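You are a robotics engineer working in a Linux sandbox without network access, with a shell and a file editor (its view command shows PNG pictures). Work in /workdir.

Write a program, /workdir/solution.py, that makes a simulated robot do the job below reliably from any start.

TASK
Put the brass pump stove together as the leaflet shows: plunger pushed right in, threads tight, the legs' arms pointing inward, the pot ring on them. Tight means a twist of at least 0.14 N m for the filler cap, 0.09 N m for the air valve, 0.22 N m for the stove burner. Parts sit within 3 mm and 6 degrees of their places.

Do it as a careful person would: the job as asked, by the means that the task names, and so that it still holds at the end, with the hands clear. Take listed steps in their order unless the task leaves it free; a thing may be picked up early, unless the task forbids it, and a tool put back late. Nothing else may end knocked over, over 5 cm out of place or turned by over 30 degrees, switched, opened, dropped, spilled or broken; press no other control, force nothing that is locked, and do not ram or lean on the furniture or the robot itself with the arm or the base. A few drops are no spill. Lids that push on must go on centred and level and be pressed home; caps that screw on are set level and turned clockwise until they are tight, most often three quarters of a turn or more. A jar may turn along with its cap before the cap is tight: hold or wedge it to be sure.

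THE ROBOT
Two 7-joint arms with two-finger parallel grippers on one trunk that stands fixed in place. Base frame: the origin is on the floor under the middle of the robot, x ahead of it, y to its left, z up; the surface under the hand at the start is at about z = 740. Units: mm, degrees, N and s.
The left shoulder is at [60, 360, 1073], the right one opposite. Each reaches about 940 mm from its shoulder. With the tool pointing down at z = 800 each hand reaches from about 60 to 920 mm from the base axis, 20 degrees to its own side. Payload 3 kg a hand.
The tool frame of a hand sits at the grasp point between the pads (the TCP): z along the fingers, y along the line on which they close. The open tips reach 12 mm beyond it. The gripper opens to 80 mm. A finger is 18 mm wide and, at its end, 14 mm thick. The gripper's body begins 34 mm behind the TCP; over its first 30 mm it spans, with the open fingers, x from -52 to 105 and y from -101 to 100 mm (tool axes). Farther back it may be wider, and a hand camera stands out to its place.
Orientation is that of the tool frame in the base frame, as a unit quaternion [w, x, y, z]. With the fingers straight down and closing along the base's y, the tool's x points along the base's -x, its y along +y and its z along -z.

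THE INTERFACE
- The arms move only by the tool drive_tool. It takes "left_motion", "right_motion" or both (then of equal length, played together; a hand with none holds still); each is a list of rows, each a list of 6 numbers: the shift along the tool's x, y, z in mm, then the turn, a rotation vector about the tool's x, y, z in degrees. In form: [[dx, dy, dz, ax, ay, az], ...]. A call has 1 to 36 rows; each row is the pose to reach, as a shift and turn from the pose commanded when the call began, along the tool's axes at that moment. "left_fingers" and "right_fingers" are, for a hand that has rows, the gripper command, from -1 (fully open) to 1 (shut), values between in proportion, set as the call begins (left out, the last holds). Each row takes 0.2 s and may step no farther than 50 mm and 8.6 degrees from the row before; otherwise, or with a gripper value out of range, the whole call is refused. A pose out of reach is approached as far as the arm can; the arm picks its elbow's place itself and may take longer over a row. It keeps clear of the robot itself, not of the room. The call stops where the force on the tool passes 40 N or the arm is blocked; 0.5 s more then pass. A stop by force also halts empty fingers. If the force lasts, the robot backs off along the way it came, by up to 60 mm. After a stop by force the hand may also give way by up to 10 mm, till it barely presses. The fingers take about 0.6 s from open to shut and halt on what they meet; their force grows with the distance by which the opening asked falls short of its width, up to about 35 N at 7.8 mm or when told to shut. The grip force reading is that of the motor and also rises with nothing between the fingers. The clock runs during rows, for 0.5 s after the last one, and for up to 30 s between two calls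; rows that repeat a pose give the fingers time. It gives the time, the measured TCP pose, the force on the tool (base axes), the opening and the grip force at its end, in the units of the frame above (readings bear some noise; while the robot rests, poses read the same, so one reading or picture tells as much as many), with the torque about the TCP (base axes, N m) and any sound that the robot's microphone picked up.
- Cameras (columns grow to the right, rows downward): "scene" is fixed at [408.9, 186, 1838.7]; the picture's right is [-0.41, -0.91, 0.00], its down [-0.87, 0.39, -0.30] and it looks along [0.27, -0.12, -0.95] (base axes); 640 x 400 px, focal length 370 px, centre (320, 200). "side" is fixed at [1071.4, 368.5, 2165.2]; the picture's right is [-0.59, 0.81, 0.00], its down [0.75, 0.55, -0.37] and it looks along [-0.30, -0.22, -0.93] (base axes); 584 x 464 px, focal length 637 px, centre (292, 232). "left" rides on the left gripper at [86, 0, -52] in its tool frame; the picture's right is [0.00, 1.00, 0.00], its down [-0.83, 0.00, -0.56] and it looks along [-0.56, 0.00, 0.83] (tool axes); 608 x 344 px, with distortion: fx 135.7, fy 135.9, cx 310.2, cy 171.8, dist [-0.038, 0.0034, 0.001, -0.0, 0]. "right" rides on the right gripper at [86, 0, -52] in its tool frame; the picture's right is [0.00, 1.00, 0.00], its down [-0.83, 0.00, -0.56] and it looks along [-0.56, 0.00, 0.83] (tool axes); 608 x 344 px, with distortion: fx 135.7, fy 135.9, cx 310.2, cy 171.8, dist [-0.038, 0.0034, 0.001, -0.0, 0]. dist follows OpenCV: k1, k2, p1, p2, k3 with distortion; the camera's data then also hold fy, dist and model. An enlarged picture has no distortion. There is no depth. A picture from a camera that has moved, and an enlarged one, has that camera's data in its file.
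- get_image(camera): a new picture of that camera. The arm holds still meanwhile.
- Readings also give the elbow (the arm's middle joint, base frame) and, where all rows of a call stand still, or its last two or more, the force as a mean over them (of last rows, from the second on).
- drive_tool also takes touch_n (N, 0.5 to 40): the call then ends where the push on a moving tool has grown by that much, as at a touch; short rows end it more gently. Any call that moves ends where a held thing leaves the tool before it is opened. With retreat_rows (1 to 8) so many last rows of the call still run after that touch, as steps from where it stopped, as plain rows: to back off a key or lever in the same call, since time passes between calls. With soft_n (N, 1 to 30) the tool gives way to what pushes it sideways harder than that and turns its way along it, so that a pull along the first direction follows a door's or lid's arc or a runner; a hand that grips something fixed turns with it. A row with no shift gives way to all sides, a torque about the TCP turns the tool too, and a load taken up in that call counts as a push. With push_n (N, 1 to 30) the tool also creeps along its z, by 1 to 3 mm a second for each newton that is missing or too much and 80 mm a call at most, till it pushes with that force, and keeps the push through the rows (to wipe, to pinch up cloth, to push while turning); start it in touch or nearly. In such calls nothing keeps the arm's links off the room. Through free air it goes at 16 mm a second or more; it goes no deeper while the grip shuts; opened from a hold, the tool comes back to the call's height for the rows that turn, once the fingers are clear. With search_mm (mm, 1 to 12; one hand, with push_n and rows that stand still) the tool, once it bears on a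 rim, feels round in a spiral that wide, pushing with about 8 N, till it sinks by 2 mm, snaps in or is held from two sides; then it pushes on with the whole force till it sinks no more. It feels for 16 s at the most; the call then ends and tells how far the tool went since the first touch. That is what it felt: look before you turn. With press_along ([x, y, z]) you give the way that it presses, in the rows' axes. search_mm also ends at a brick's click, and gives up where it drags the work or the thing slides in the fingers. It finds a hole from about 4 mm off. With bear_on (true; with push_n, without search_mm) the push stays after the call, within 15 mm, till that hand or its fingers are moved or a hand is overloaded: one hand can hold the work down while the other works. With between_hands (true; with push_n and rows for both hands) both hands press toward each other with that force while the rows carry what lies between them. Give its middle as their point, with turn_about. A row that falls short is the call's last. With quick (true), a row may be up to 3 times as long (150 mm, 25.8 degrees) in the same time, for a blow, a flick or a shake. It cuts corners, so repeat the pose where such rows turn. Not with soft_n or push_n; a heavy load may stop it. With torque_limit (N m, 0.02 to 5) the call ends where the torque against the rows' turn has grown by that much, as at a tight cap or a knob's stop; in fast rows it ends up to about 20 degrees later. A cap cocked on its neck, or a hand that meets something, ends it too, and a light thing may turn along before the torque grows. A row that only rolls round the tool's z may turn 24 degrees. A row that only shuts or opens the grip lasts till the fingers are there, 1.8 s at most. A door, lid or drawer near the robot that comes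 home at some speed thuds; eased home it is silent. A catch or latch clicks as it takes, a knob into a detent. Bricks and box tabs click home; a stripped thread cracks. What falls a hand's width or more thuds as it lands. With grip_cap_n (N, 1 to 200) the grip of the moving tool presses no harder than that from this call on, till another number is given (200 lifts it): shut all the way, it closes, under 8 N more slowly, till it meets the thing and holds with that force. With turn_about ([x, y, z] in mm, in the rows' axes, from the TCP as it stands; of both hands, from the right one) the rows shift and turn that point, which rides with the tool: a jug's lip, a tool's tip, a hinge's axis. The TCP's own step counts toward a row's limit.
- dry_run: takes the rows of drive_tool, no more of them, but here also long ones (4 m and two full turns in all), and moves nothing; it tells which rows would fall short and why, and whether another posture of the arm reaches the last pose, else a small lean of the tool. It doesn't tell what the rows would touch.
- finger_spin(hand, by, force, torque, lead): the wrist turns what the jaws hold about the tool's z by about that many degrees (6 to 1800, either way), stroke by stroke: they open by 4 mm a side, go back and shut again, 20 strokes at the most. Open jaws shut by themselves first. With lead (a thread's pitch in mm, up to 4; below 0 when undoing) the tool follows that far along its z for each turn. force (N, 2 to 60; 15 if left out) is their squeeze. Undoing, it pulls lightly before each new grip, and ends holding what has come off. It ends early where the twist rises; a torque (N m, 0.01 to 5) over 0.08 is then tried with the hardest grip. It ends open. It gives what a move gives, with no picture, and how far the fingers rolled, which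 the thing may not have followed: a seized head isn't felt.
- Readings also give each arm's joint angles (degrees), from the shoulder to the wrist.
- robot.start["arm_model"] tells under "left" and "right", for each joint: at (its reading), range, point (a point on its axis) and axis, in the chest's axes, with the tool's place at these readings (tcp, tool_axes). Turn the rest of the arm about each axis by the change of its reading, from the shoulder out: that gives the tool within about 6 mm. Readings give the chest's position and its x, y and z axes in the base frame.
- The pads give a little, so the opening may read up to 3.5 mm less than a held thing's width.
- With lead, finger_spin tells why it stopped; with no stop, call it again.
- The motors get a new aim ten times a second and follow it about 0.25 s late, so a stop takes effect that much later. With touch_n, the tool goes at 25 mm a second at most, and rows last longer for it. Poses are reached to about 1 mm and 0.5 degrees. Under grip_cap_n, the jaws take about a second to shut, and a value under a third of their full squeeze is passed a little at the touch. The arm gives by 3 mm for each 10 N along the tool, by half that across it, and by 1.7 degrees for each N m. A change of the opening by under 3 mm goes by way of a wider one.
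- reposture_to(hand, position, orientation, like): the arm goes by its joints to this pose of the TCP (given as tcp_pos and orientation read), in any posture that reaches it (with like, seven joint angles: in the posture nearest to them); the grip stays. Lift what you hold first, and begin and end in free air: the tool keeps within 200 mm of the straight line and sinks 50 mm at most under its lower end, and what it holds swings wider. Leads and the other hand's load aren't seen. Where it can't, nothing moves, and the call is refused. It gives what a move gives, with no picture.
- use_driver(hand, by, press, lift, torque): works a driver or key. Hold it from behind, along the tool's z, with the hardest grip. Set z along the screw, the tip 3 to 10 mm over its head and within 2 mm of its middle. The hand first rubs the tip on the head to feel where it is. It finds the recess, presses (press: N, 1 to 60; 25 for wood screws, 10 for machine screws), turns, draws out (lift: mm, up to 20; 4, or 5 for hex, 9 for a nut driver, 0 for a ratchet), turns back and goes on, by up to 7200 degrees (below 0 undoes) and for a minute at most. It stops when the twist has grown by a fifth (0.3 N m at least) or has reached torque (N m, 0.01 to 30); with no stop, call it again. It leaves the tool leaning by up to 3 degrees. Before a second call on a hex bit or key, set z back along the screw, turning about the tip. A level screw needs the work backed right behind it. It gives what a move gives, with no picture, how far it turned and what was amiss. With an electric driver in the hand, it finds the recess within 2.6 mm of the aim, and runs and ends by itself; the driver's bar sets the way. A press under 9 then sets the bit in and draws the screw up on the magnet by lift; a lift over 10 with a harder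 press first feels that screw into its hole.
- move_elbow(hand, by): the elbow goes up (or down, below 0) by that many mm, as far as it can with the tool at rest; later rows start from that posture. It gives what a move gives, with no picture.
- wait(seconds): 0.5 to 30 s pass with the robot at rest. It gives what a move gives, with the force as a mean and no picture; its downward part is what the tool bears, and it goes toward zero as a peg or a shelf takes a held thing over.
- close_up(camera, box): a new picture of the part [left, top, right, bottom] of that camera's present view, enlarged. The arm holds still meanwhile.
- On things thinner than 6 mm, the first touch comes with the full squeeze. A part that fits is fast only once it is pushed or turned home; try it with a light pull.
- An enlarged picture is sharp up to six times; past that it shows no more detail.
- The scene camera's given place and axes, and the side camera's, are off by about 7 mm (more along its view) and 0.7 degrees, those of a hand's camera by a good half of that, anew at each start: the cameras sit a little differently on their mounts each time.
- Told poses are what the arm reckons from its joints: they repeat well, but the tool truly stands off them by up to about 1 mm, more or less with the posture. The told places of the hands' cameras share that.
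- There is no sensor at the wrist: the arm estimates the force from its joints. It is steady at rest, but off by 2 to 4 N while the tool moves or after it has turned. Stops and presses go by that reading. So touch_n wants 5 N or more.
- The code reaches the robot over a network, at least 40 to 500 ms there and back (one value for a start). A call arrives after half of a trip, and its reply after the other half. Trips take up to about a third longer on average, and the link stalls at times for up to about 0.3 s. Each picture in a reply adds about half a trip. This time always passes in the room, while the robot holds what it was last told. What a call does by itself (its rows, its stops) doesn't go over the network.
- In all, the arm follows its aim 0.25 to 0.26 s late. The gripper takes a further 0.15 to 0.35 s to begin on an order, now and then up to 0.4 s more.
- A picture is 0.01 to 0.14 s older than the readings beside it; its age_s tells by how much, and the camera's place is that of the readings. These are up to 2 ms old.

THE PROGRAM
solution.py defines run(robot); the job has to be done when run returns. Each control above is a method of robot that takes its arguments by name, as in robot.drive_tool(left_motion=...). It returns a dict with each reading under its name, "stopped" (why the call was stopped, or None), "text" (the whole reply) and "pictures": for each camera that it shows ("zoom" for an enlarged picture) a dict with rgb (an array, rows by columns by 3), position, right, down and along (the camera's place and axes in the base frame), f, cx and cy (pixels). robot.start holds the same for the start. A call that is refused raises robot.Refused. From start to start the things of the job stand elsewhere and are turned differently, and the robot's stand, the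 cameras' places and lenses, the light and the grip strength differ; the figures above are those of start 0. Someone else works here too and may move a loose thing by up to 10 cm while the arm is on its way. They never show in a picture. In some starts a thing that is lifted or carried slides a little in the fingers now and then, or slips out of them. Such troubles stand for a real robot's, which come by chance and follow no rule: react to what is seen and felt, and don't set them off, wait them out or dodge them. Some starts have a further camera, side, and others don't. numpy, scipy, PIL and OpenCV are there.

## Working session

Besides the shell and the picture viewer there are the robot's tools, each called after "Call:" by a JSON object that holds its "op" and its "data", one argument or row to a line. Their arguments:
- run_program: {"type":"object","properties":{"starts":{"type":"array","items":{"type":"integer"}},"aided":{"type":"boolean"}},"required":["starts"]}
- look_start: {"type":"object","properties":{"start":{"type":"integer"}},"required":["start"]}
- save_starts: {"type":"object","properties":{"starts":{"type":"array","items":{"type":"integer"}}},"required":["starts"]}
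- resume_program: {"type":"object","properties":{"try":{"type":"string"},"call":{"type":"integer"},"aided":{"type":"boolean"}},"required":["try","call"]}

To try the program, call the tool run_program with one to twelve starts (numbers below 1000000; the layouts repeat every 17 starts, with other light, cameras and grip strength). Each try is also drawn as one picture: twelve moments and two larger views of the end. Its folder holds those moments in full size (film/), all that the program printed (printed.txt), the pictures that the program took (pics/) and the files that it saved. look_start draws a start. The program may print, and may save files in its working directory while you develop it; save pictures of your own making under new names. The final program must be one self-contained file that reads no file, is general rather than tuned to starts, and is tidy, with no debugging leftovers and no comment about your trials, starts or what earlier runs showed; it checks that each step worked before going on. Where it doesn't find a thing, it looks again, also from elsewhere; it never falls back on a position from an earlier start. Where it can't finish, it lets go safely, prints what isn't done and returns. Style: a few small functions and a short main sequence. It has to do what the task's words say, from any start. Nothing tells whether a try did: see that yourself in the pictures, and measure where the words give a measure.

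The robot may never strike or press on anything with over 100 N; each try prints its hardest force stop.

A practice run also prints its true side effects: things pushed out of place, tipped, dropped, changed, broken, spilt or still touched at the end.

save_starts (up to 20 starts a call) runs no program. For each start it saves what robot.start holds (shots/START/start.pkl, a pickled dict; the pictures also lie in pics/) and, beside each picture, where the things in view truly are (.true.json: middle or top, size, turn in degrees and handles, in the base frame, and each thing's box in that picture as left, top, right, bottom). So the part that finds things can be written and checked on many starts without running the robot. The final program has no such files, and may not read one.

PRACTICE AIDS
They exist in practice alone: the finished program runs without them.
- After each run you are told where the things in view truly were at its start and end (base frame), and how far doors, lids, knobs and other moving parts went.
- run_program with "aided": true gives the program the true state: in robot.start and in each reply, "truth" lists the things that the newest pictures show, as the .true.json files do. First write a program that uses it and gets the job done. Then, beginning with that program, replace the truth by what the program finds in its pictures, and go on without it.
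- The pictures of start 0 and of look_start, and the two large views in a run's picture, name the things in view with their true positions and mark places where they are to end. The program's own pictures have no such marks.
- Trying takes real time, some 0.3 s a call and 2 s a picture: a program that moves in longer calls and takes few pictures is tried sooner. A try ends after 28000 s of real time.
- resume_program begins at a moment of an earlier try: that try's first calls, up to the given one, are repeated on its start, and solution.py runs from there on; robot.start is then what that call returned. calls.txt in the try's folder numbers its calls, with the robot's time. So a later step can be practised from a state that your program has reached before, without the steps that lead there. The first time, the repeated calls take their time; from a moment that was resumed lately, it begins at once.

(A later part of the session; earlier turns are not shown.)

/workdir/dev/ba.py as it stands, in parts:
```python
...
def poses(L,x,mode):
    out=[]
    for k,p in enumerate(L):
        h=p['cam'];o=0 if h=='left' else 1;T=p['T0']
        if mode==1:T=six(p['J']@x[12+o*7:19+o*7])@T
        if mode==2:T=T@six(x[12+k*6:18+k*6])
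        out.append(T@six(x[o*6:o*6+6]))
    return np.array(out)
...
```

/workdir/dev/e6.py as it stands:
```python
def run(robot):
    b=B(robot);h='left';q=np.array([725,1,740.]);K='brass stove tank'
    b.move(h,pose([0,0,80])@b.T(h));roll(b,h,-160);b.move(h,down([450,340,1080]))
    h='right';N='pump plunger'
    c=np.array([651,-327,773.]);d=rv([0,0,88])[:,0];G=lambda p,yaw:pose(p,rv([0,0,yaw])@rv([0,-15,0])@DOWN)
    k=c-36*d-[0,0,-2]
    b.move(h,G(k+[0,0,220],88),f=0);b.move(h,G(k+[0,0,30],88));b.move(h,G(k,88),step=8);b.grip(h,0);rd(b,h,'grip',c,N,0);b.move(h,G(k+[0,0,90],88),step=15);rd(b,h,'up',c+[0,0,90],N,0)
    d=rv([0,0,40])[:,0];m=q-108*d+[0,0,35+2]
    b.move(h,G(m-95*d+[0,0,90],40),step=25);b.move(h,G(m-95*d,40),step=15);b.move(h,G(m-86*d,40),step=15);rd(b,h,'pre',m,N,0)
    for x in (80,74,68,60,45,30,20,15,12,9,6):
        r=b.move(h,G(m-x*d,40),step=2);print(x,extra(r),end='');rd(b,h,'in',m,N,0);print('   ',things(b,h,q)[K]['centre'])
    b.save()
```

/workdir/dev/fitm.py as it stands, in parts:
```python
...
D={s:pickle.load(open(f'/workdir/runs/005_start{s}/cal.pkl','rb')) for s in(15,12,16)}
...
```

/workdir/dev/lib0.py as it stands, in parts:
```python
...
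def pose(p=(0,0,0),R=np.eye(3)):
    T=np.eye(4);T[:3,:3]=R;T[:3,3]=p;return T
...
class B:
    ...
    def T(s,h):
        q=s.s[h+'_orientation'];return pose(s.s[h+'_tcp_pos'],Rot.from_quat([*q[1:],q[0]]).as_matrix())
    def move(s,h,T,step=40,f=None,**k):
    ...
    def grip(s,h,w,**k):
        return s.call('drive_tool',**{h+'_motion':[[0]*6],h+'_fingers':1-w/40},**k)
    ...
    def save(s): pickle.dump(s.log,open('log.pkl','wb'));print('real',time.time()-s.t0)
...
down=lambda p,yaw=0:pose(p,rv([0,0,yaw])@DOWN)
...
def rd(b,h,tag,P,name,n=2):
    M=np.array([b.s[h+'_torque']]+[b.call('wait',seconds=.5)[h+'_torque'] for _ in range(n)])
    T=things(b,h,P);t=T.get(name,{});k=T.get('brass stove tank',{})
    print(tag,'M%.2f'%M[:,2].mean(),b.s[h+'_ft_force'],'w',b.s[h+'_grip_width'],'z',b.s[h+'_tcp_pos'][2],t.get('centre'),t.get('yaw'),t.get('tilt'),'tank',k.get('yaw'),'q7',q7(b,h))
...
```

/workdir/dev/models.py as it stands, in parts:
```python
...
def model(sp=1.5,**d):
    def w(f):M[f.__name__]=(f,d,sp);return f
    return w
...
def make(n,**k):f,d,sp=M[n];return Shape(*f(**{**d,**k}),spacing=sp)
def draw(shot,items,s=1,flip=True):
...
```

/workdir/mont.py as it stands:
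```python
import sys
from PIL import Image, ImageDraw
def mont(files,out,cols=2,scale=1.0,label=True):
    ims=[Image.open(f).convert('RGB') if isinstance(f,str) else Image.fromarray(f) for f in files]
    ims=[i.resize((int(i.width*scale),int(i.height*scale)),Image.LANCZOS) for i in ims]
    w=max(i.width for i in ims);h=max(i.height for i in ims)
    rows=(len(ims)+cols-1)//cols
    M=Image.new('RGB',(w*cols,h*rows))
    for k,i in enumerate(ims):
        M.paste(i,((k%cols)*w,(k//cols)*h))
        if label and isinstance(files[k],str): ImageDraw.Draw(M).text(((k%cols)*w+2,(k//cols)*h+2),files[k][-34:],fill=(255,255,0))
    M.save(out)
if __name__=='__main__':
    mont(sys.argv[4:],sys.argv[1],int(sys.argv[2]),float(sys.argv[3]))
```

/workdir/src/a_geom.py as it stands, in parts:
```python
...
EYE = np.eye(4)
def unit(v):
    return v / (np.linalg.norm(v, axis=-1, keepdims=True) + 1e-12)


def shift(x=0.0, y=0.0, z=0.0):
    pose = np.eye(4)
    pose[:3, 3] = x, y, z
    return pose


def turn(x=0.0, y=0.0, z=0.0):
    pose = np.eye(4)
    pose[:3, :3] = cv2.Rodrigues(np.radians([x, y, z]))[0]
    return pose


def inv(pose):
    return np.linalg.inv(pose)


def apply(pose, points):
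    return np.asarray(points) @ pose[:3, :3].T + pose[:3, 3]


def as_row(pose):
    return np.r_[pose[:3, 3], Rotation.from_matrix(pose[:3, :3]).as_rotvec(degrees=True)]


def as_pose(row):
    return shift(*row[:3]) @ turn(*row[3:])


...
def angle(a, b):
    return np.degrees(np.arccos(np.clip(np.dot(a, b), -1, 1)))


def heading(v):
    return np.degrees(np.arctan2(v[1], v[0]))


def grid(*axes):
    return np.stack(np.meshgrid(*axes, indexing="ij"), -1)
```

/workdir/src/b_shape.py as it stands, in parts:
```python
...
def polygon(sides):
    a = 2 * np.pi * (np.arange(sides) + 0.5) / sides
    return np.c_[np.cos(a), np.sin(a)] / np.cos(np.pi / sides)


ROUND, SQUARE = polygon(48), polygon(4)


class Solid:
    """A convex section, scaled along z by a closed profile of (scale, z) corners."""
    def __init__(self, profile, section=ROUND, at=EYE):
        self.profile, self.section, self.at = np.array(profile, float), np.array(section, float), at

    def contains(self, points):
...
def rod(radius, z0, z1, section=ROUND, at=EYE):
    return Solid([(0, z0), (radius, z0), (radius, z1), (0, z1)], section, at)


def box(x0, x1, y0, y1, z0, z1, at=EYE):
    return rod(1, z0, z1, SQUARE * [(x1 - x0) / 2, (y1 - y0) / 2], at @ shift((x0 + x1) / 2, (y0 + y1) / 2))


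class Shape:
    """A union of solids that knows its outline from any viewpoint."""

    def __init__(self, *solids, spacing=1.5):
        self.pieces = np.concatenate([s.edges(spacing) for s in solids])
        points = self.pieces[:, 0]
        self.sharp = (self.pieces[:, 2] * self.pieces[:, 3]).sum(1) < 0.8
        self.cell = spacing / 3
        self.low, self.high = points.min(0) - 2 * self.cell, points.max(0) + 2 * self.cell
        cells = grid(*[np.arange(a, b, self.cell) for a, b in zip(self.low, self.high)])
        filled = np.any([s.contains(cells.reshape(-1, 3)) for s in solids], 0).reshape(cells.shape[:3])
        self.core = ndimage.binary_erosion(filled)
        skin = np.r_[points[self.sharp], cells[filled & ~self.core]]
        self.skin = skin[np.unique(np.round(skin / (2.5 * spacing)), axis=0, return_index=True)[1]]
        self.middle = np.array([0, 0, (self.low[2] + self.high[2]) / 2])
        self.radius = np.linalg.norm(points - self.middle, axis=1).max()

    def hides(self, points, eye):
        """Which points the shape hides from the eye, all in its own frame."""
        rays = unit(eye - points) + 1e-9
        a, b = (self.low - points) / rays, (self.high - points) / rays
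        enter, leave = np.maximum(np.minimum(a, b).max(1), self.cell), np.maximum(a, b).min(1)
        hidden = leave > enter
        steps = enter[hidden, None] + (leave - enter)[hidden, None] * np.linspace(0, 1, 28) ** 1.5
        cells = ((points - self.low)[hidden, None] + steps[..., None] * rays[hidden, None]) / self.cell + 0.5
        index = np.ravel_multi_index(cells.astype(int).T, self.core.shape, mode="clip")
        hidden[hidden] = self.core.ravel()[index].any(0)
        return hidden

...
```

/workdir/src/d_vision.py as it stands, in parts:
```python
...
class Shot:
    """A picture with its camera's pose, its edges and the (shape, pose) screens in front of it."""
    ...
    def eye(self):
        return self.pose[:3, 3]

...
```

Call:
{"op": "resume_program", "data": {
  "try": "015_start6",
  "call": 110,
  "aided": true
}}

```text
start 6: the program ran to its end; ended at 339 s after 47 calls; force stops 0; side effects: ps pump is still touched; picture: runs/016_start6/film.png
truly, at the start (base frame, mm): brass stove tank middle [815.0, 9.0, 798.0], turned -138.0 degrees; pump plunger middle [651.0, -327.0, 773.0], turned 178.0 degrees; spirit dish middle [673.0, 205.0, 758.0], turned -90.0 degrees; flame ring middle [731.0, -324.0, 761.0], turned -92.0 degrees; flame spreader middle [698.0, -428.0, 760.0], turned 115.0 degrees; stove leg middle [826.0, -307.0, 838.0], turned -2.0 degrees; stove leg middle [824.0, -367.0, 838.0], turned -2.0 degrees; stove leg middle [822.0, -427.0, 838.0], turned -2.0 degrees; pot ring middle [810.0, 280.0, 768.0], turned -90.0 degrees; filler cap middle [646.0, 119.0, 751.0], turned -104.0 degrees; air valve middle [600.0, 223.0, 754.0], turned -157.0 degrees; stove burner middle [586.0, -20.0, 774.0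], turned 0.0 degrees; grate board middle [765.0, 280.0, 752.0], turned -90.0 degrees; burner board middle [746.0, -325.0, 761.0], turned -92.0 degrees
truly, at the end (base frame, mm): brass stove tank middle [755.0, 28.0, 798.0], turned -141.0 degrees; pump plunger middle [662.0, -50.0, 759.0], turned -93.0 degrees; spirit dish middle [759.0, 31.0, 846.0], turned -72.0 degrees; flame ring middle [731.0, -325.0, 761.0], turned -92.0 degrees; flame spreader middle [696.0, -428.0, 760.0], turned 114.0 degrees; stove leg middle [831.0, -307.0, 838.0], turned 0.0 degrees; stove leg middle [831.0, -366.0, 838.0], turned 0.0 degrees; stove leg middle [830.0, -426.0, 838.0], turned 0.0 degrees; pot ring middle [810.0, 280.0, 768.0], turned -90.0 degrees; filler cap middle [750.0, 87.0, 830.0], turned -41.0 degrees; air valve middle [600.0, 223.0, 754.0], turned -157.0 degrees; stove burner middle [759.0, 32.0, 877.0], turned -164.0 degrees; burner board middle [752.0, -326.0, 761.0], turned -90.0 degrees; grate board middle [765.0, 280.0, 752.0], turned -90.0 degrees
move left [ 450.  340. 1080.] None [ 1.9 -2.5 -0.5]
grip M0.05 [1.5, -3.1, 3.9] w 30.9 z 775.1 [651.0, -327.0, 773.0] 179.0 90 tank -140.0 q7 -119.8
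up M0.08 [2.6, -1.6, 3.2] w 20.6 z 865.3 [651.0, -327.0, 850.0] -64.0 87 tank -140.0 q7 -113.3
pre M-0.02 [2.9, -0.7, 2.6] w 20.6 z 776.8 [603.0, -102.0, 761.0] -115.0 87 tank -140.0 q7 -50.8
80 in M0.09 [-0.8, -2.5, 3.1] w 20.6 z 777.5 [607.0, -97.0, 761.0] -117.0 86 tank -140.0 q7 -50.2
    [721.0, -3.0, 798.0]
74 in M-0.10 [-0.7, -0.5, 2.0] w 20.6 z 776.8 [611.0, -94.0, 760.0] -120.0 85 tank -140.0 q7 -49.9
    [721.0, -3.0, 798.0]
68 in M0.16 [-1.3, -1.9, 1.3] w 20.6 z 776.5 [616.0, -89.0, 759.0] -120.0 85 tank -140.0 q7 -48.5
    [721.0, -3.0, 798.0]
60 in M0.01 [0.5, -0.4, 2.9] w 20.6 z 777.7 [623.0, -85.0, 760.0] -121.0 84 tank -140.0 q7 -46.9
    [721.0, -3.0, 798.0]
move right [608. -97. 777.] None [-4.1  1.5 -0.4]
45 in M0.01 [-7.1, -10.8, 2.9] w 20.4 z 775.6 [632.0, -79.0, 759.0] -109.0 85 tank -140.0 q7 -45.8
    [725.0, 0.0, 798.0]
30 in M-0.04 [-7.6, -8.7, 1.4] w 20.4 z 776.9 [643.0, -66.0, 760.0] -99.0 84 tank -141.0 q7 -43.3
    [737.0, 12.0, 798.0]
20 in M0.13 [-7.2, -9.3, 2.1] w 20.6 z 776.7 [651.0, -59.0, 759.0] -91.0 84 tank -141.0 q7 -42.7
    [745.0, 19.0, 798.0]
15 in M0.04 [-7.8, -7.5, 3.3] w 20.6 z 777.1 [655.0, -56.0, 760.0] -93.0 84 tank -141.0 q7 -42.8
    [748.0, 23.0, 798.0]
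12 in M0.08 [-8.4, -8.0, 1.6] w 20.6 z 777.4 [657.0, -54.0, 760.0] -94.0 83 tank -141.0 q7 -41.6
    [750.0, 24.0, 798.0]
9 in M0.10 [-7.0, -7.6, 3.0] w 20.6 z 776.8 [659.0, -53.0, 759.0] -91.0 83 tank -141.0 q7 -41.0
    [752.0, 26.0, 798.0]
6 in M-0.07 [-8.8, -8.0, 1.7] w 20.6 z 777.7 [662.0, -50.0, 760.0] -93.0 82 tank -141.0 q7 -40.6
    [755.0, 28.0, 798.0]
real 63.749959230422974
```

```bash
cd /workdir && cat dev/rect.py; python3 -c "
import pickle,numpy as np
from mont import mont
ims=[]
for s in (15,16):
  L=pickle.load(open(f'runs/005_start{s}/cal.pkl','rb'))
  ims+=[(255*(p['rgb'][::-1,::-1]/255)**.7).astype('u1') for p in L if p['tag']=='pump plunger']
mont(ims,'v/a.png',3,0.9)
"
```

```text
import sys;sys.path.insert(0,'/workdir/dev');sys.path.insert(0,'/workdir')
from lib0 import *
from mont import mont
def rect(p,O,ex,ey,xr,yr,W=640,step=5,gam=.7):
    s=W/(xr[1]-xr[0]);H=int(s*(yr[1]-yr[0]))
    X,Y=np.meshgrid(xr[0]+np.arange(W)/s,yr[1]-np.arange(H)/s)
    P=np.array(O)+X[...,None]*np.array(ex)+Y[...,None]*np.array(ey)
    c=(P-p['T'][:3,3])@p['T'][:3,:3];u=(c[...,:2]/c[...,2:]*p['f']+[p['cx']-.5,p['cy']-.5]).astype('f4')
    im=cv2.remap(p['rgb'],u,None,cv2.INTER_CUBIC);im=(255*(im/255)**gam).astype('u1');g=im.copy()
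    for x in range(int(np.ceil(xr[0]/step))*step,int(xr[1])+1,step):
        a=int(round((x-xr[0])*s));cv2.line(g,(a,0),(a,H),(0,0,255));cv2.putText(im,str(x),(a+1,H-3),0,.38,(255,255,255));cv2.putText(g,str(x),(a+1,H-3),0,.38,(255,255,255))
    for y in range(int(np.ceil(yr[0]/step))*step,int(yr[1])+1,step):
        a=int(round((yr[1]-y)*s));cv2.line(g,(0,a),(W,a),(0,0,255));cv2.putText(im,str(y),(1,a-2),0,.38,(255,255,255));cv2.putText(g,str(y),(1,a-2),0,.38,(255,255,255))
    return cv2.addWeighted(im,.75,g,.25,0)
D={s:pickle.load(open(f'/workdir/runs/005_start{s}/cal.pkl','rb')) for s in(15,12,16)}
```

View /workdir/v/a.png

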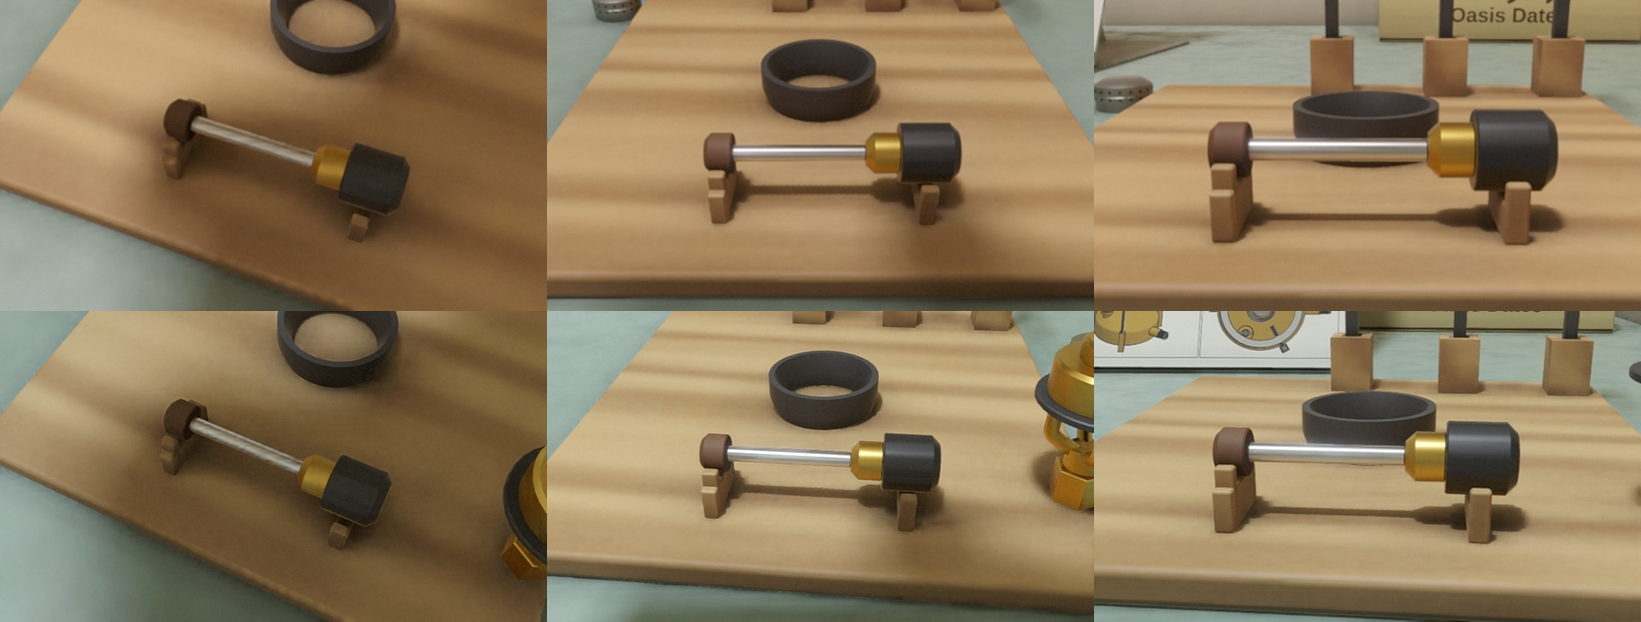

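```bash
cd /workdir && python3 -c "
import pickle,numpy as np
from mont import mont
ims=[]
for s in (16,):
  L=pickle.load(open(f'runs/005_start{s}/cal.pkl','rb'))
  ims+=[(255*(p['rgb']/255)**.45).astype('u1') for p in L if p['tag']=='fing'][1:3]
mont(ims,'v/a.png',2,1.3)
"; sed -i 's/k=c-36\*d-\[0,0,-2\]/k=c-38*d+[0,0,7]/; s/\[0,0,35+2\]/[0,0,35+7]/; s/(80,74,68,60,45,30,20,15,12,9,6)/(82,74,60,30,22,16,12,9)/; s/m-86\*d/m-88*d/' dev/e6.py; cat dev/lib0.py dev/e6.py > solution.py
```

```text
(no output)
```

View /workdir/v/a.png

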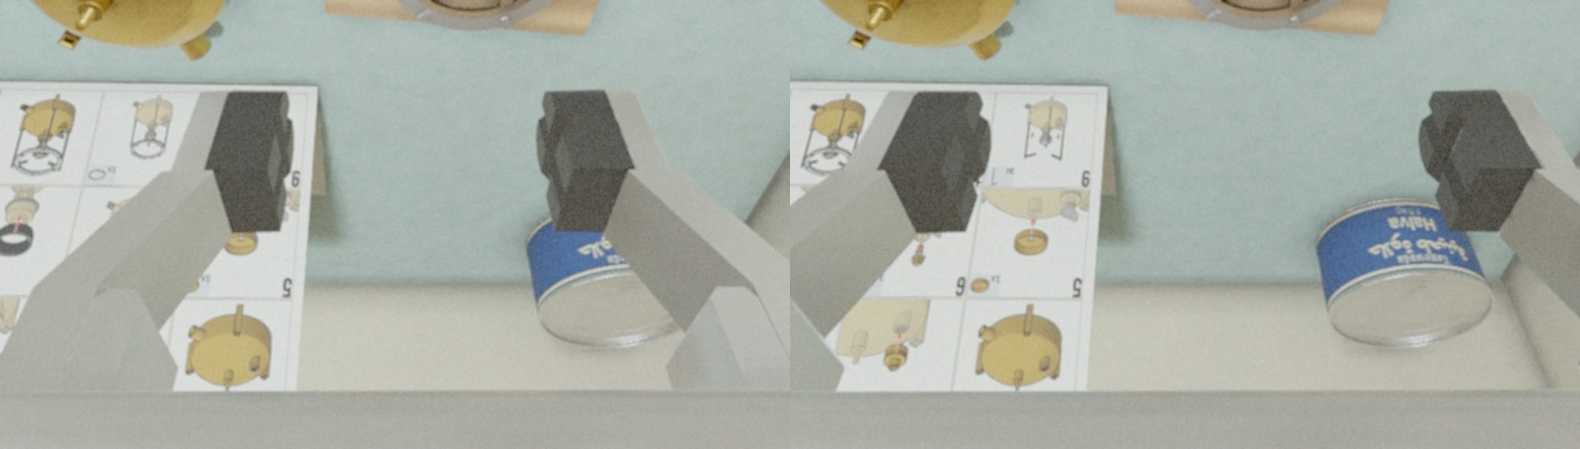

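Call:
{"op": "resume_program", "data": {
  "try": "015_start6",
  "call": 110,
  "aided": true
}}

```text
start 6: the program ran to its end; ended at 333 s after 38 calls; force stops 0; side effects: ps pump is still touched; picture: runs/017_start6/film.png
truly, at the start (base frame, mm): brass stove tank middle [815.0, 9.0, 798.0], turned -138.0 degrees; pump plunger middle [651.0, -327.0, 773.0], turned 178.0 degrees; spirit dish middle [673.0, 205.0, 758.0], turned -90.0 degrees; flame ring middle [731.0, -324.0, 761.0], turned -92.0 degrees; flame spreader middle [698.0, -428.0, 760.0], turned 115.0 degrees; stove leg middle [826.0, -307.0, 838.0], turned -2.0 degrees; stove leg middle [824.0, -367.0, 838.0], turned -2.0 degrees; stove leg middle [822.0, -427.0, 838.0], turned -2.0 degrees; pot ring middle [810.0, 280.0, 768.0], turned -90.0 degrees; filler cap middle [646.0, 119.0, 751.0], turned -104.0 degrees; air valve middle [600.0, 223.0, 754.0], turned -157.0 degrees; stove burner middle [586.0, -20.0, 774.0], turned 0.0 degrees; grate board middle [765.0, 280.0, 752.0], turned -90.0 degrees; burner board middle [746.0, -325.0, 761.0], turned -92.0 degrees
truly, at the end (base frame, mm): brass stove tank middle [722.0, -1.0, 798.0], turned -140.0 degrees; pump plunger middle [662.0, -50.0, 776.0], turned 121.0 degrees; spirit dish middle [727.0, 2.0, 846.0], turned -71.0 degrees; flame ring middle [733.0, -324.0, 761.0], turned -92.0 degrees; flame spreader middle [700.0, -428.0, 760.0], turned 115.0 degrees; stove leg middle [826.0, -307.0, 838.0], turned -2.0 degrees; stove leg middle [824.0, -367.0, 838.0], turned -2.0 degrees; stove leg middle [823.0, -427.0, 838.0], turned -2.0 degrees; pot ring middle [810.0, 280.0, 768.0], turned -90.0 degrees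; filler cap middle [717.0, 58.0, 830.0], turned -41.0 degrees; air valve middle [600.0, 223.0, 754.0], turned -157.0 degrees; stove burner middle [727.0, 3.0, 877.0], turned -163.0 degrees; burner board middle [747.0, -325.0, 761.0], turned -92.0 degrees; grate board middle [765.0, 280.0, 752.0], turned -90.0 degrees
move left [ 450.  340. 1080.] None [ 1.9 -2.5 -0.5]
grip M0.10 [3.1, -3.0, 3.4] w 30.7 z 780.3 [651.0, -327.0, 773.0] 179.0 90 tank -140.0 q7 -120.0
up M0.08 [2.4, -1.8, 3.2] w 20.8 z 870.2 [651.0, -327.0, 861.0] -178.0 90 tank -140.0 q7 -113.1
pre M0.05 [3.5, -0.8, 3.6] w 20.8 z 781.4 [603.0, -101.0, 773.0] 137.0 89 tank -140.0 q7 -50.1
82 in M0.03 [-0.1, -2.0, 2.2] w 20.8 z 782.0 [608.0, -97.0, 774.0] 133.0 90 tank -140.0 q7 -50.3
    [721.0, -3.0, 798.0]
74 in M-0.21 [1.0, -3.4, 3.5] w 21.0 z 782.5 [614.0, -92.0, 775.0] 120.0 91 tank -140.0 q7 -48.9
    [721.0, -3.0, 798.0]
60 in M-0.24 [0.2, -5.3, 2.9] w 21.0 z 781.7 [624.0, -83.0, 775.0] 115.0 92 tank -140.0 q7 -46.8
    [721.0, -3.0, 798.0]
30 in M-0.30 [1.0, -7.8, 2.8] w 21.0 z 781.9 [648.0, -64.0, 775.0] 115.0 92 tank -140.0 q7 -43.3
    [721.0, -3.0, 798.0]
22 in M-0.27 [-0.2, -5.6, 2.9] w 21.0 z 781.7 [653.0, -59.0, 775.0] 115.0 92 tank -140.0 q7 -42.4
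    [721.0, -3.0, 798.0]
move right [630. -79. 782.] None [-2.8  0.   1.5]
16 in M-0.08 [-7.3, -12.4, 7.5] w 21.0 z 782.7 [655.0, -56.0, 775.0] 118.0 92 tank -140.0 q7 -42.2
    [722.0, -2.0, 798.0]
12 in M0.11 [-3.5, -8.5, 9.8] w 21.0 z 783.2 [662.0, -50.0, 776.0] 121.0 91 tank -140.0 q7 -40.9
    [722.0, -1.0, 798.0]
9 in M0.21 [-8.7, -10.5, 13.1] w 21.0 z 783.2 [662.0, -50.0, 776.0] 121.0 91 tank -140.0 q7 -41.0
    [722.0, -1.0, 798.0]
real 61.076250076293945
```

```bash
cd /workdir
tail -1 runs/017_start6/calls.txt; cat > dev/e6.py <<'EOF'
def run(robot):
    b=B(robot);h='right';q=np.array([727,2.5,740.]);N='burner board'
    b.grip(h,36);b.move(h,pose([-5,-5,120])@b.T(h))
    for N,c,w,g,z in(('flame ring',[733,-324,752.],70,18,149),('flame spreader',[700,-428,752.],48,18,163)):
        c=np.array(c);b.move(h,down(c+[0,0,230],0),f=1-w/40);b.move(h,down(c+[0,0,50],0));b.move(h,down(c+[0,0,g],0),step=8);b.grip(h,0);b.move(h,down(c+[0,0,220],0),step=25)
        b.move(h,down(q+[0,0,225],0));b.move(h,down(q+[0,0,176+g],0),step=15);P=q+[0,0,160];rd(b,h,'pre',P,N,0)
        b.move(h,down(q+[0,0,z+g-6],0),step=1.5,touch_n=7);rd(b,h,'touch',P,N,0);b.grip(h,w);b.move(h,down(q+[0,0,235],0));rd(b,h,'left',P,N,0)
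    N='burner board';c=np.array([650.5,-362,767.]);b.move(h,down(c+[0,0,215],0),f=.4);b.move(h,down(c+[0,0,30],-2));b.move(h,down(c,-2),step=8);b.grip(h,0);rd(b,h,'grip',c+[60,0,0],N,1)
    for d in([-20,-40,0],[-50,-110,0],[-50,-140,0],[-20,-40,0],[0,0,0]):
        b.move(h,down(c+d,-2),step=4);rd(b,h,str(d),c+d+[60,0,0],N,1)
    b.grip(h,24);rd(b,h,'open',c+[60,0,0],N,1);b.move(h,down(c+[0,0,215],0))
    b.save()
EOF
cat dev/lib0.py dev/e6.py > solution.py
```

```text
148 332.6 s close_up
```

Call:
{"op": "resume_program", "data": {
  "try": "017_start6",
  "call": 146,
  "aided": true
}}

```text
start 6: the program ran to its end; ended at 429 s after 53 calls; force stops 0; side effects: none; picture: runs/018_start6/film.png
truly, at the start (base frame, mm): brass stove tank middle [815.0, 9.0, 798.0], turned -138.0 degrees; pump plunger middle [651.0, -327.0, 773.0], turned 178.0 degrees; spirit dish middle [673.0, 205.0, 758.0], turned -90.0 degrees; flame ring middle [731.0, -324.0, 761.0], turned -92.0 degrees; flame spreader middle [698.0, -428.0, 760.0], turned 115.0 degrees; stove leg middle [826.0, -307.0, 838.0], turned -2.0 degrees; stove leg middle [824.0, -367.0, 838.0], turned -2.0 degrees; stove leg middle [822.0, -427.0, 838.0], turned -2.0 degrees; pot ring middle [810.0, 280.0, 768.0], turned -90.0 degrees; filler cap middle [646.0, 119.0, 751.0], turned -104.0 degrees; air valve middle [600.0, 223.0, 754.0], turned -157.0 degrees; stove burner middle [586.0, -20.0, 774.0], turned 0.0 degrees; grate board middle [765.0, 280.0, 752.0], turned -90.0 degrees; burner board middle [746.0, -325.0, 761.0], turned -92.0 degrees
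truly, at the end (base frame, mm): brass stove tank middle [722.0, -1.0, 798.0], turned -140.0 degrees; pump plunger middle [662.0, -50.0, 775.0], turned 130.0 degrees; spirit dish middle [727.0, 2.0, 846.0], turned -71.0 degrees; flame ring middle [727.0, 3.0, 898.0], turned -91.0 degrees; flame spreader middle [726.0, 3.0, 912.0], turned 115.0 degrees; stove leg middle [826.0, -306.0, 838.0], turned -2.0 degrees; stove leg middle [823.0, -366.0, 838.0], turned -2.0 degrees; stove leg middle [821.0, -426.0, 838.0], turned -2.0 degrees; pot ring middle [810.0, 280.0, 768.0], turned -90.0 degrees; filler cap middle [717.0, 58.0, 830.0], turned -41.0 degrees; air valve middle [600.0, 223.0, 754.0], turned -157.0 degrees; stove burner middle [727.0, 3.0, 877.0], turned -163.0 degrees; burner board middle [746.0, -324.0, 761.0], turned -92.0 degrees
move right [629. -80. 904.] None [ 2.1 -1.6 -4.4]
move right [727.   2. 965.] None [2.4 0.3 1.6]
pre M0.12 [-1.4, 0.4, 1.7] w 54.4 z 932.6 [726.0, 4.0, 924.0] -91.0 0 tank -140.0 q7 18.5
move right [727.   2. 901.] stopped in row 22 (right hand): the force on the tool changed by as much as was asked; the commanded pose now lies on the row's line, as far along as the tool got [0.2 0.  6.6]
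touch M-0.25 [1.1, 1.2, -1.6] w 54.4 z 907.6 [727.0, 3.0, 898.0] -91.0 0 tank -140.0 q7 18.3
left M-0.06 [2.0, 0.3, -1.0] w 70.3 z 974.7 [727.0, 3.0, 898.0] -91.0 0 tank -140.0 q7 19.8
pre M-0.14 [0.2, 1.5, -0.1] w 31.1 z 933.6 [726.0, 3.0, 925.0] 115.0 1 tank -140.0 q7 19.4
move right [727.   2. 915.] stopped in row 13 (right hand): the force on the tool changed by as much as was asked; the commanded pose now lies on the row's line, as far along as the tool got [0.4 0.6 5.3]
touch M0.14 [3.7, -0.6, 2.3] w 31.1 z 920.3 [727.0, 3.0, 912.0] 115.0 0 tank -140.0 q7 19.1
left M0.04 [1.5, 0.6, -1.5] w 48.1 z 975.7 [726.0, 3.0, 912.0] 115.0 0 tank -140.0 q7 19.9
grip M0.14 [2.3, 0.8, 2.4] w 5.9 z 766.8 [747.0, -324.0, 761.0] -92.0 0 tank -140.0 q7 -19.4
[-20, -40, 0] M0.18 [1.3, -0.3, 0.5] w 5.9 z 767.0 [726.0, -364.0, 761.0] -92.0 0 tank -140.0 q7 -24.4
[-50, -110, 0] M0.36 [0.7, 0.9, 0.3] w 5.9 z 767.5 [697.0, -433.0, 761.0] -92.0 0 tank -140.0 q7 -33.0
[-50, -140, 0] M0.24 [0.4, 0.6, -1.5] w 5.9 z 767.2 [696.0, -464.0, 761.0] -92.0 0 tank -140.0 q7 -35.8
[-20, -40, 0] M-0.14 [2.3, -1.0, 0.9] w 5.9 z 767.5 [728.0, -367.0, 761.0] -93.0 0 tank -140.0 q7 -22.9
[0, 0, 0] M-0.21 [1.3, -0.9, 3.7] w 5.9 z 767.4 [746.0, -324.0, 761.0] -92.0 0 tank -140.0 q7 -19.5
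open M-0.10 [0.2, -0.3, 0.5] w 23.9 z 766.5 [746.0, -324.0, 761.0] -92.0 0 tank -140.0 q7 -20.0
real 105.51718330383301
```

```bash
cd /workdir
python3 - <<'EOF'
s=open('src/b_shape.py').read()
old=s[s.index("    def __init__(self, *solids, spacing=1.5):"):s.index("    def hides(")]
new='''    def __init__(self, *solids, spacing=1.5):
        edges = [solid.edges(spacing) for solid in solids]
        self.pieces = np.concatenate(edges)
        points = self.pieces[:, 0]
        self.sharp = (self.pieces[:, 2] * self.pieces[:, 3]).sum(1) < 0.8
        self.cell = spacing / 3
        self.low, self.high = points.min(0) - 2 * self.cell, points.max(0) + 2 * self.cell
        filled = np.zeros(((self.high - self.low) / self.cell).astype(int) + 2, bool)
        for solid, own in zip(solids, edges):
            span = ((own[:, 0] - self.low) / self.cell).astype(int)
            cells = grid(*map(np.arange, span.min(0), span.max(0) + 2)).reshape(-1, 3)
            filled[tuple(cells[solid.contains(self.low + self.cell * cells)].T)] = True
        self.core = ndimage.binary_erosion(filled)
        self.skin = thin(np.r_[points[self.sharp], self.low + self.cell * np.argwhere(filled & ~self.core)], 3)
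        self.shell = thin(self.skin, 11)
        self.middle = np.array([0, 0, (self.low[2] + self.high[2]) / 2])
        self.radius = np.linalg.norm(points - self.middle, axis=1).max()

'''
s=s.replace(old,new)
s=s.replace('''ROUND, SQUARE = polygon(48), polygon(4)
''','''ROUND, SLIM, SQUARE = polygon(48), polygon(24), polygon(4)
''')
open('src/b_shape.py','w').write(s)
s=open('src/a_geom.py').read()
s+='''def thin(points, pitch):
    """The first of the points in each cube of that size."""
    return points[np.unique(np.round(points / pitch) @ [1e8, 1e4, 1], return_index=True)[1]]


'''
open('src/a_geom.py','w').write(s)
EOF
cat >> dev/models.py <<'EOF'
@model(sp=3,X=120,Y=135,hx=108,h=10,hz=42,y0=20,cx=-94,ky=-41,kw=16,kz=27,uy=34,uw=12.4,uz=30.6,t=3)
def bboard(X,Y,hx,h,hz,y0,cx,ky,kw,kz,uy,uw,uz,t):
    return [box(-X,X,-Y,Y,0,12),*[rod(h,11,hz,SQUARE,shift(hx,y0-y)) for y in(0,60,120)],box(cx-kw,cx+kw,ky-t,ky+t,11,22),box(cx-kw,cx+kw,uy-t,uy+t,11,25.6),
      *[box(cx+s*(kw-2.3)-2.3,cx+s*(kw-2.3)+2.3,ky-t,ky+t,11,kz) for s in(1,-1)],*[box(cx+s*(uw-2.3)-2.3,cx+s*(uw-2.3)+2.3,uy-t,uy+t,25,uz) for s in(1,-1)]]
@model(sp=3,X=120,Y=135,r0=-33,r1=120,ry=33,rw=4,rz=22,px=-80,py=-40,pr=8,pz=24,pi=3.5)
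def gboard(X,Y,r0,r1,ry,rw,rz,px,py,pr,pz,pi):
    return [box(-X,X,-Y,Y,0,12),*[box(r0,r1,s*ry-rw,s*ry+rw,11,rz) for s in(1,-1)],Solid([(pi,11),(pr,11),(pr,pz),(pi,pz)],SLIM,shift(px,py))]
EOF
cat > dev/t1.py <<'EOF'
from fitm import *
ims=[]
for n,nm,tags in(('bboard','burner board',('pump plunger','stove leg','flame ring','flame spreader')),('gboard','grate board',('pot ring','spirit dish','air valve','filler cap'))):
    t0=time.time();sh=make(n);print(time.time()-t0,len(sh.skin),len(sh.shell))
    for s in(15,16):
        P=[p for p in D[s] if p['tag'] in tags];t=[t for p in P for t in p['truth'] if t['name']==nm][0]
        T=shift(*t['centre'][:2],740)@turn(z=t['yaw']+90);S=[Shot(p,p['T']) for p in P]
        for tg in tags[:2]:
            if s==15 or n=='gboard':ims.append(draw([x for x,p in zip(S,P) if p['tag']==tg][0],[(sh,T)]))
mont(ims,'/workdir/v/a.png',2,1.1)
EOF
cd dev && OMP_NUM_THREADS=1 python3 t1.py
```

```text
0.3436610698699951 16827 1239
0.2704784870147705 16514 1184
```

View /workdir/v/a.png

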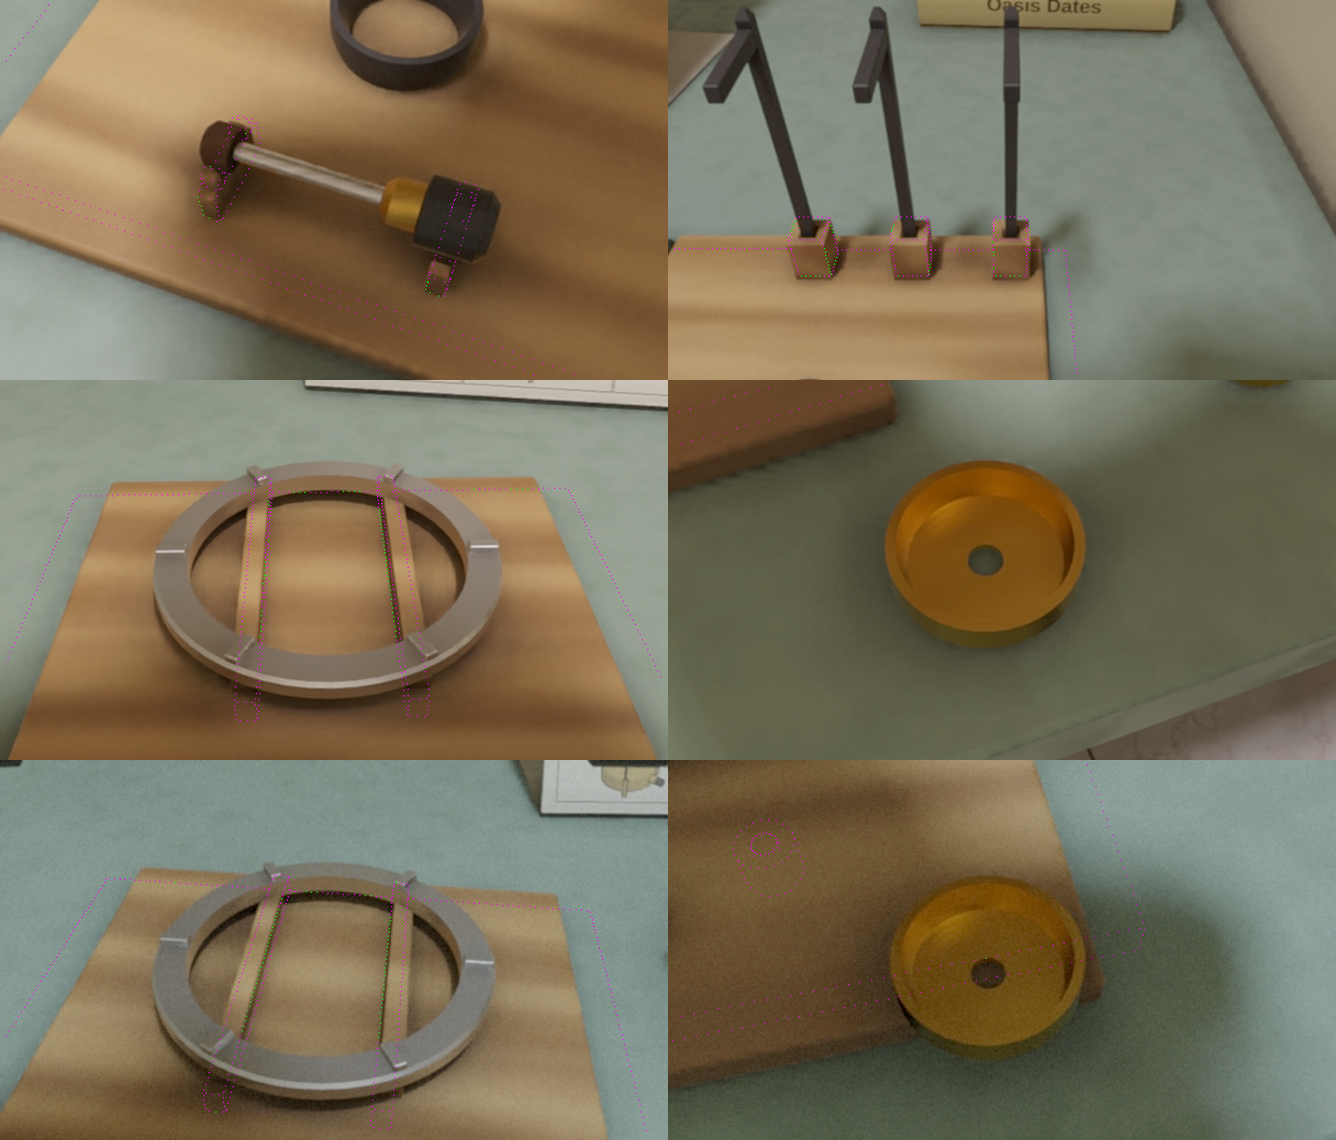

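```bash
cd /workdir && sed -i 's/X=120,Y=135/X=135,Y=120/; s/r0=-33,r1=120/r0=-23,r1=113/; s/px=-80,py=-40/px=-80,py=0/' dev/models.py && cat > src/e_arm.py <<'EOF'
# ---------------------------------------------------------------- arms

UP, DOWN = EYE[2, :3], turn(y=180)
MOUNT = shift(86.4, 0, -52.5) @ turn(y=-34.2) @ turn(z=90)
FINGER = [box(-8.3, 8.3, 0, 9.4, -4.1, 11.3), box(-8.3, 8.3, 9.4, 14.3, -4.1, 11.3),
          rod(1, -8.3, 8.3, [(0.6, -11), (11.9, -11), (-1.3, 9.9), (-9, 9.9)],
              shift(0, 17, -14) @ turn(z=90) @ turn(x=90))]
ONE_FINGER, PALM = Shape(*FINGER), Shape(box(-30, 30, -102, 102, -100, -32), spacing=4)


class Trouble(Exception):
    """A step has not gone as it should."""


def finger_places(opening):
    return shift(y=opening / 2), turn(z=180) @ shift(y=opening / 2)


def upright(x, y, z, yaw=0.0):
    """The pose of a tool that points straight down."""
    return shift(x, y, z) @ turn(z=yaw) @ DOWN


def lean_and_yaw(pose):
    lean = unit(np.cross(-UP, pose[:3, 2])) * angle(-UP, pose[:3, 2])
    return np.r_[lean[:2], heading(-(turn(*-lean) @ pose)[:3, 0])]


@dataclass
class Posture:
    forearm: np.ndarray
    roll: float
    swing: float
    strain: float


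class Arm:
    """One arm with its gripper, its camera and its latest readings."""

    def __init__(self, robot, side):
        start = robot.start
        self.robot, self.side, self.sign = robot, side, 1 if side == "left" else -1
        self.shoulder = np.add(start["chest position"], start["arm_model"][side]["point"][0])
        self.lens = {key: start["pictures"][side][key] for key in ("f", "cx", "cy", "dist")}
        self.frame = np.array(start["pictures"][side]["rgb"].shape[1::-1])
        self.home = upright(400, 320 * self.sign, 1080)
        self.mount, self.load, self.hold = MOUNT, None, EYE
        self.note(start)

    def note(self, reply):
        w, *xyz = reply[f"{self.side}_orientation"]
        self.pose = as_pose([*reply[f"{self.side}_tcp_pos"], *Rotation.from_quat([*xyz, w]).as_rotvec(degrees=True)])
        self.width, self.elbow = reply[f"{self.side}_grip_width"], reply[f"{self.side}_elbow"]
        self.roll = self.sign * reply[f"{self.side}_joint angles"][6]
        self.twist = -self.pose[:3, 2] @ reply[f"{self.side}_torque"]

    def posture(self, pose):
        """How the arm stands at a pose with its elbow up. The strain is endless where it cannot."""
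        z, forward = pose[:3, 2], pose[:3, 3] - 207 * pose[:3, 2] - self.shoulder
        hub = forward
        for _ in range(4):
            hinge = unit(cross(forward, z))
            wrist = hub - 88 * cross(z, hinge)
            span, level = np.linalg.norm(wrist), unit(cross(UP, wrist))
            droop = 12.1 + np.degrees(np.arccos(min((span ** 2 + 392.8 ** 2 - 326.6 ** 2) / (785.6 * span), 1)))
            forward = apply(turn(*droop * level), wrist / span)
        roll = wrap(np.degrees(np.arctan2(-pose[:3, 0] @ hinge, pose[:3, 1] @ hinge)) + 45 * self.sign)
        bend, side = angle(forward, z), angle(hinge, level)
        used = np.array([(span - 670) / 46, (abs(roll) - 105) / 45, (50 + side / 4 - bend) / 36, (side - 60) / 60])
        forearm = shift(*self.shoulder + wrist)
        forearm[:3, :3] = np.c_[forward, hinge, cross(forward, hinge)]
        return Posture(forearm, roll - 45 * self.sign, heading(wrist),
                       (used.clip(0) ** 2).sum() if used.max() <= 1 else np.inf)

    def line(self, start, goal, step):
        """Poses on the straight way to the goal, turning the way round that the wrist allows."""
        first, last = (np.r_[pose[:3, 3], lean_and_yaw(pose)] for pose in (start, goal))
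        a, b = self.posture(start), self.posture(goal)
        expected = first[5] + b.roll + b.swing - a.roll - a.swing
        last[5] = expected + wrap(last[5] - expected)
        change = last - first
        turning = np.hypot(*change[3:5]) + abs(change[5])
        count = int(max(np.linalg.norm(change[:3]) / step, turning / min(step, 8))) + 1
        return [shift(*v[:3]) @ turn(*v[3:5]) @ upright(0, 0, 0, v[5]) for v in np.linspace(first, last, count + 1)[1:]]

    def drive(self, rows, **options):
        """Plays rows and tells whether they were stopped."""
        reply = self.robot.drive_tool(**{f"{self.side}_motion": np.array(rows, float).tolist()}, **options)
        self.note(reply)
        return bool(reply["stopped"])

    def follow(self, poses, **options):
        for first in range(0, len(poses), 36):
            if self.drive([as_row(inv(self.pose) @ pose) for pose in poses[first:first + 36]], **options):
                return True
        return False

    def glide(self, goal, step=8, **options):
        return self.follow(self.line(self.pose, goal, step), **options)

    def set_fingers(self, opening, force=200):
        self.drive([np.zeros(6)], grip_cap_n=force, **{f"{self.side}_fingers": 1 - min(opening, 80) / 40})

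    def screens(self):
        """The hand and its load, as what hides things from the camera."""
        own = [(PALM, EYE), *((ONE_FINGER, at) for at in finger_places(self.width))]
        return [(shape, self.pose @ at) for shape, at in own]

    def enlarge(self, middle, width):
        """An enlarged picture about a pixel. Its camera's place also gives the steadiest reading of the pose."""
        half = self.frame / 2 * np.clip(width / self.frame[0], 1 / 6, 1)
        middle = np.clip(middle, half, self.frame - half)
        corners = np.r_[middle - half, middle + half].round().astype(int).tolist()
        picture = self.robot.close_up(camera=self.side, box=corners)["pictures"]["zoom"]
        axes = Rotation.from_matrix(np.c_[picture["right"], picture["down"], picture["along"]])
        self.pose = as_pose([*picture["position"], *axes.as_rotvec(degrees=True)]) @ inv(MOUNT)
        return picture

    def shoot(self, points, margin=10):
        """A shot that frames the points, with so many mm to spare."""
        rays = apply(inv(self.pose @ self.mount), points)[:, None] + margin * np.c_[SQUARE, np.zeros(4)]
        flat = (rays[..., :2] / np.maximum(rays[..., 2:], 20)).reshape(-1, 2)
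        squared, (k1, k2, *_) = (flat ** 2).sum(1, keepdims=True), self.lens["dist"]
        pixels = flat * (1 + k1 * squared + k2 * squared ** 2) * self.lens["f"] + [self.lens["cx"], self.lens["cy"]]
        width = (np.ptp(pixels, axis=0) * self.frame[0] / self.frame).max()
        picture = self.enlarge((pixels.min(0) + pixels.max(0)) / 2, width)
        return Shot(picture, self.pose @ self.mount, self.screens())

    def panorama(self):
        """Four enlarged pictures joined into one wide shot."""
        tiles = [self.enlarge(middle, 156) for middle in product((235, 385), (96, 180))]
        whole = dict(tiles[0], rgb=np.zeros((660, 1180, 3), np.uint8))
        for tile in tiles:
            ratio = whole["f"] / tile["f"]
            offset = [whole[key] - 0.5 - ratio * (tile[key] - 0.5) for key in ("cx", "cy")]
            cv2.warpAffine(tile["rgb"], np.c_[ratio * np.eye(2), offset], (1180, 660), whole["rgb"], cv2.INTER_CUBIC,
                           cv2.BORDER_TRANSPARENT)
        return Shot(whole, self.pose @ self.mount, self.screens())


EOF
cat >> src/a_geom.py <<'EOF'
def cross(a, b):
    return np.array([a[1] * b[2] - a[2] * b[1], a[2] * b[0] - a[0] * b[2], a[0] * b[1] - a[1] * b[0]])


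def wrap(degrees):
    return (degrees + 180) % 360 - 180


EOF
cat > dev/e7.py <<'EOF'
def run(robot):
    import pickle
    arms=[Arm(robot,s) for s in('left','right')];L=[]
    for a,o in(arms,arms[::-1]):
        o.glide(o.home,45)
        for x,y,yaw in((550,110,12),(700,150,-10),(720,350,5),(550,360,-12)):
            a.glide(upright(x,a.sign*y,1080,a.sign*yaw)@shift(*-MOUNT[:3,3]),45)
            s=a.panorama();L.append(dict(side=a.side,tag='pan',rgb=s.rgb,f=s.focal,cx=s.centre[0]+.5,cy=s.centre[1]+.5,tool=a.pose,width=a.width))
            if x==720:L.append(dict(a.enlarge((310,236),180),side=a.side,tag='fing',tool=a.pose,width=a.width))
            r=robot.close_up(camera=a.side,box=[200,140,420,264]);L.append(dict(r['pictures']['zoom'],side=a.side,tag='cal',tool=a.pose,width=a.width,truth=r.get('truth')))
    pickle.dump(L,open('log.pkl','wb'))
    if 0:
      for arm in arms:
        for P,tl,yw in (((928,228,756),35,180),((928,228,756),40,180),((938,219,795),35,180),((938,219,795),45,180),((901,246,756),20,0),((901,246,756),25,0),((850,360,756),0,0),((858,360,756),0,0)):
            P=np.array(P)*[1,arm.sign,1];T=shift(*P)@turn(z=heading(P-arm.shoulder))@turn(y=-tl)@upright(0,0,0,yw);p=arm.posture(T)
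            ps=arm.line(arm.pose,T,45);r=robot.dry_run(**{arm.side+'_motion':[as_row(inv(arm.pose)@q).tolist() for q in ps]})
            print(P,tl,round(np.linalg.norm(p.forearm[:3,3]-arm.shoulder)),round(p.roll),round(p.strain,1),r['text'][:200])
EOF
cat src/a_geom.py src/b_shape.py src/d_vision.py src/e_arm.py dev/e7.py | sed 's/    if 0:/    if 1:/' > solution.py
```

```text
(no output)
```

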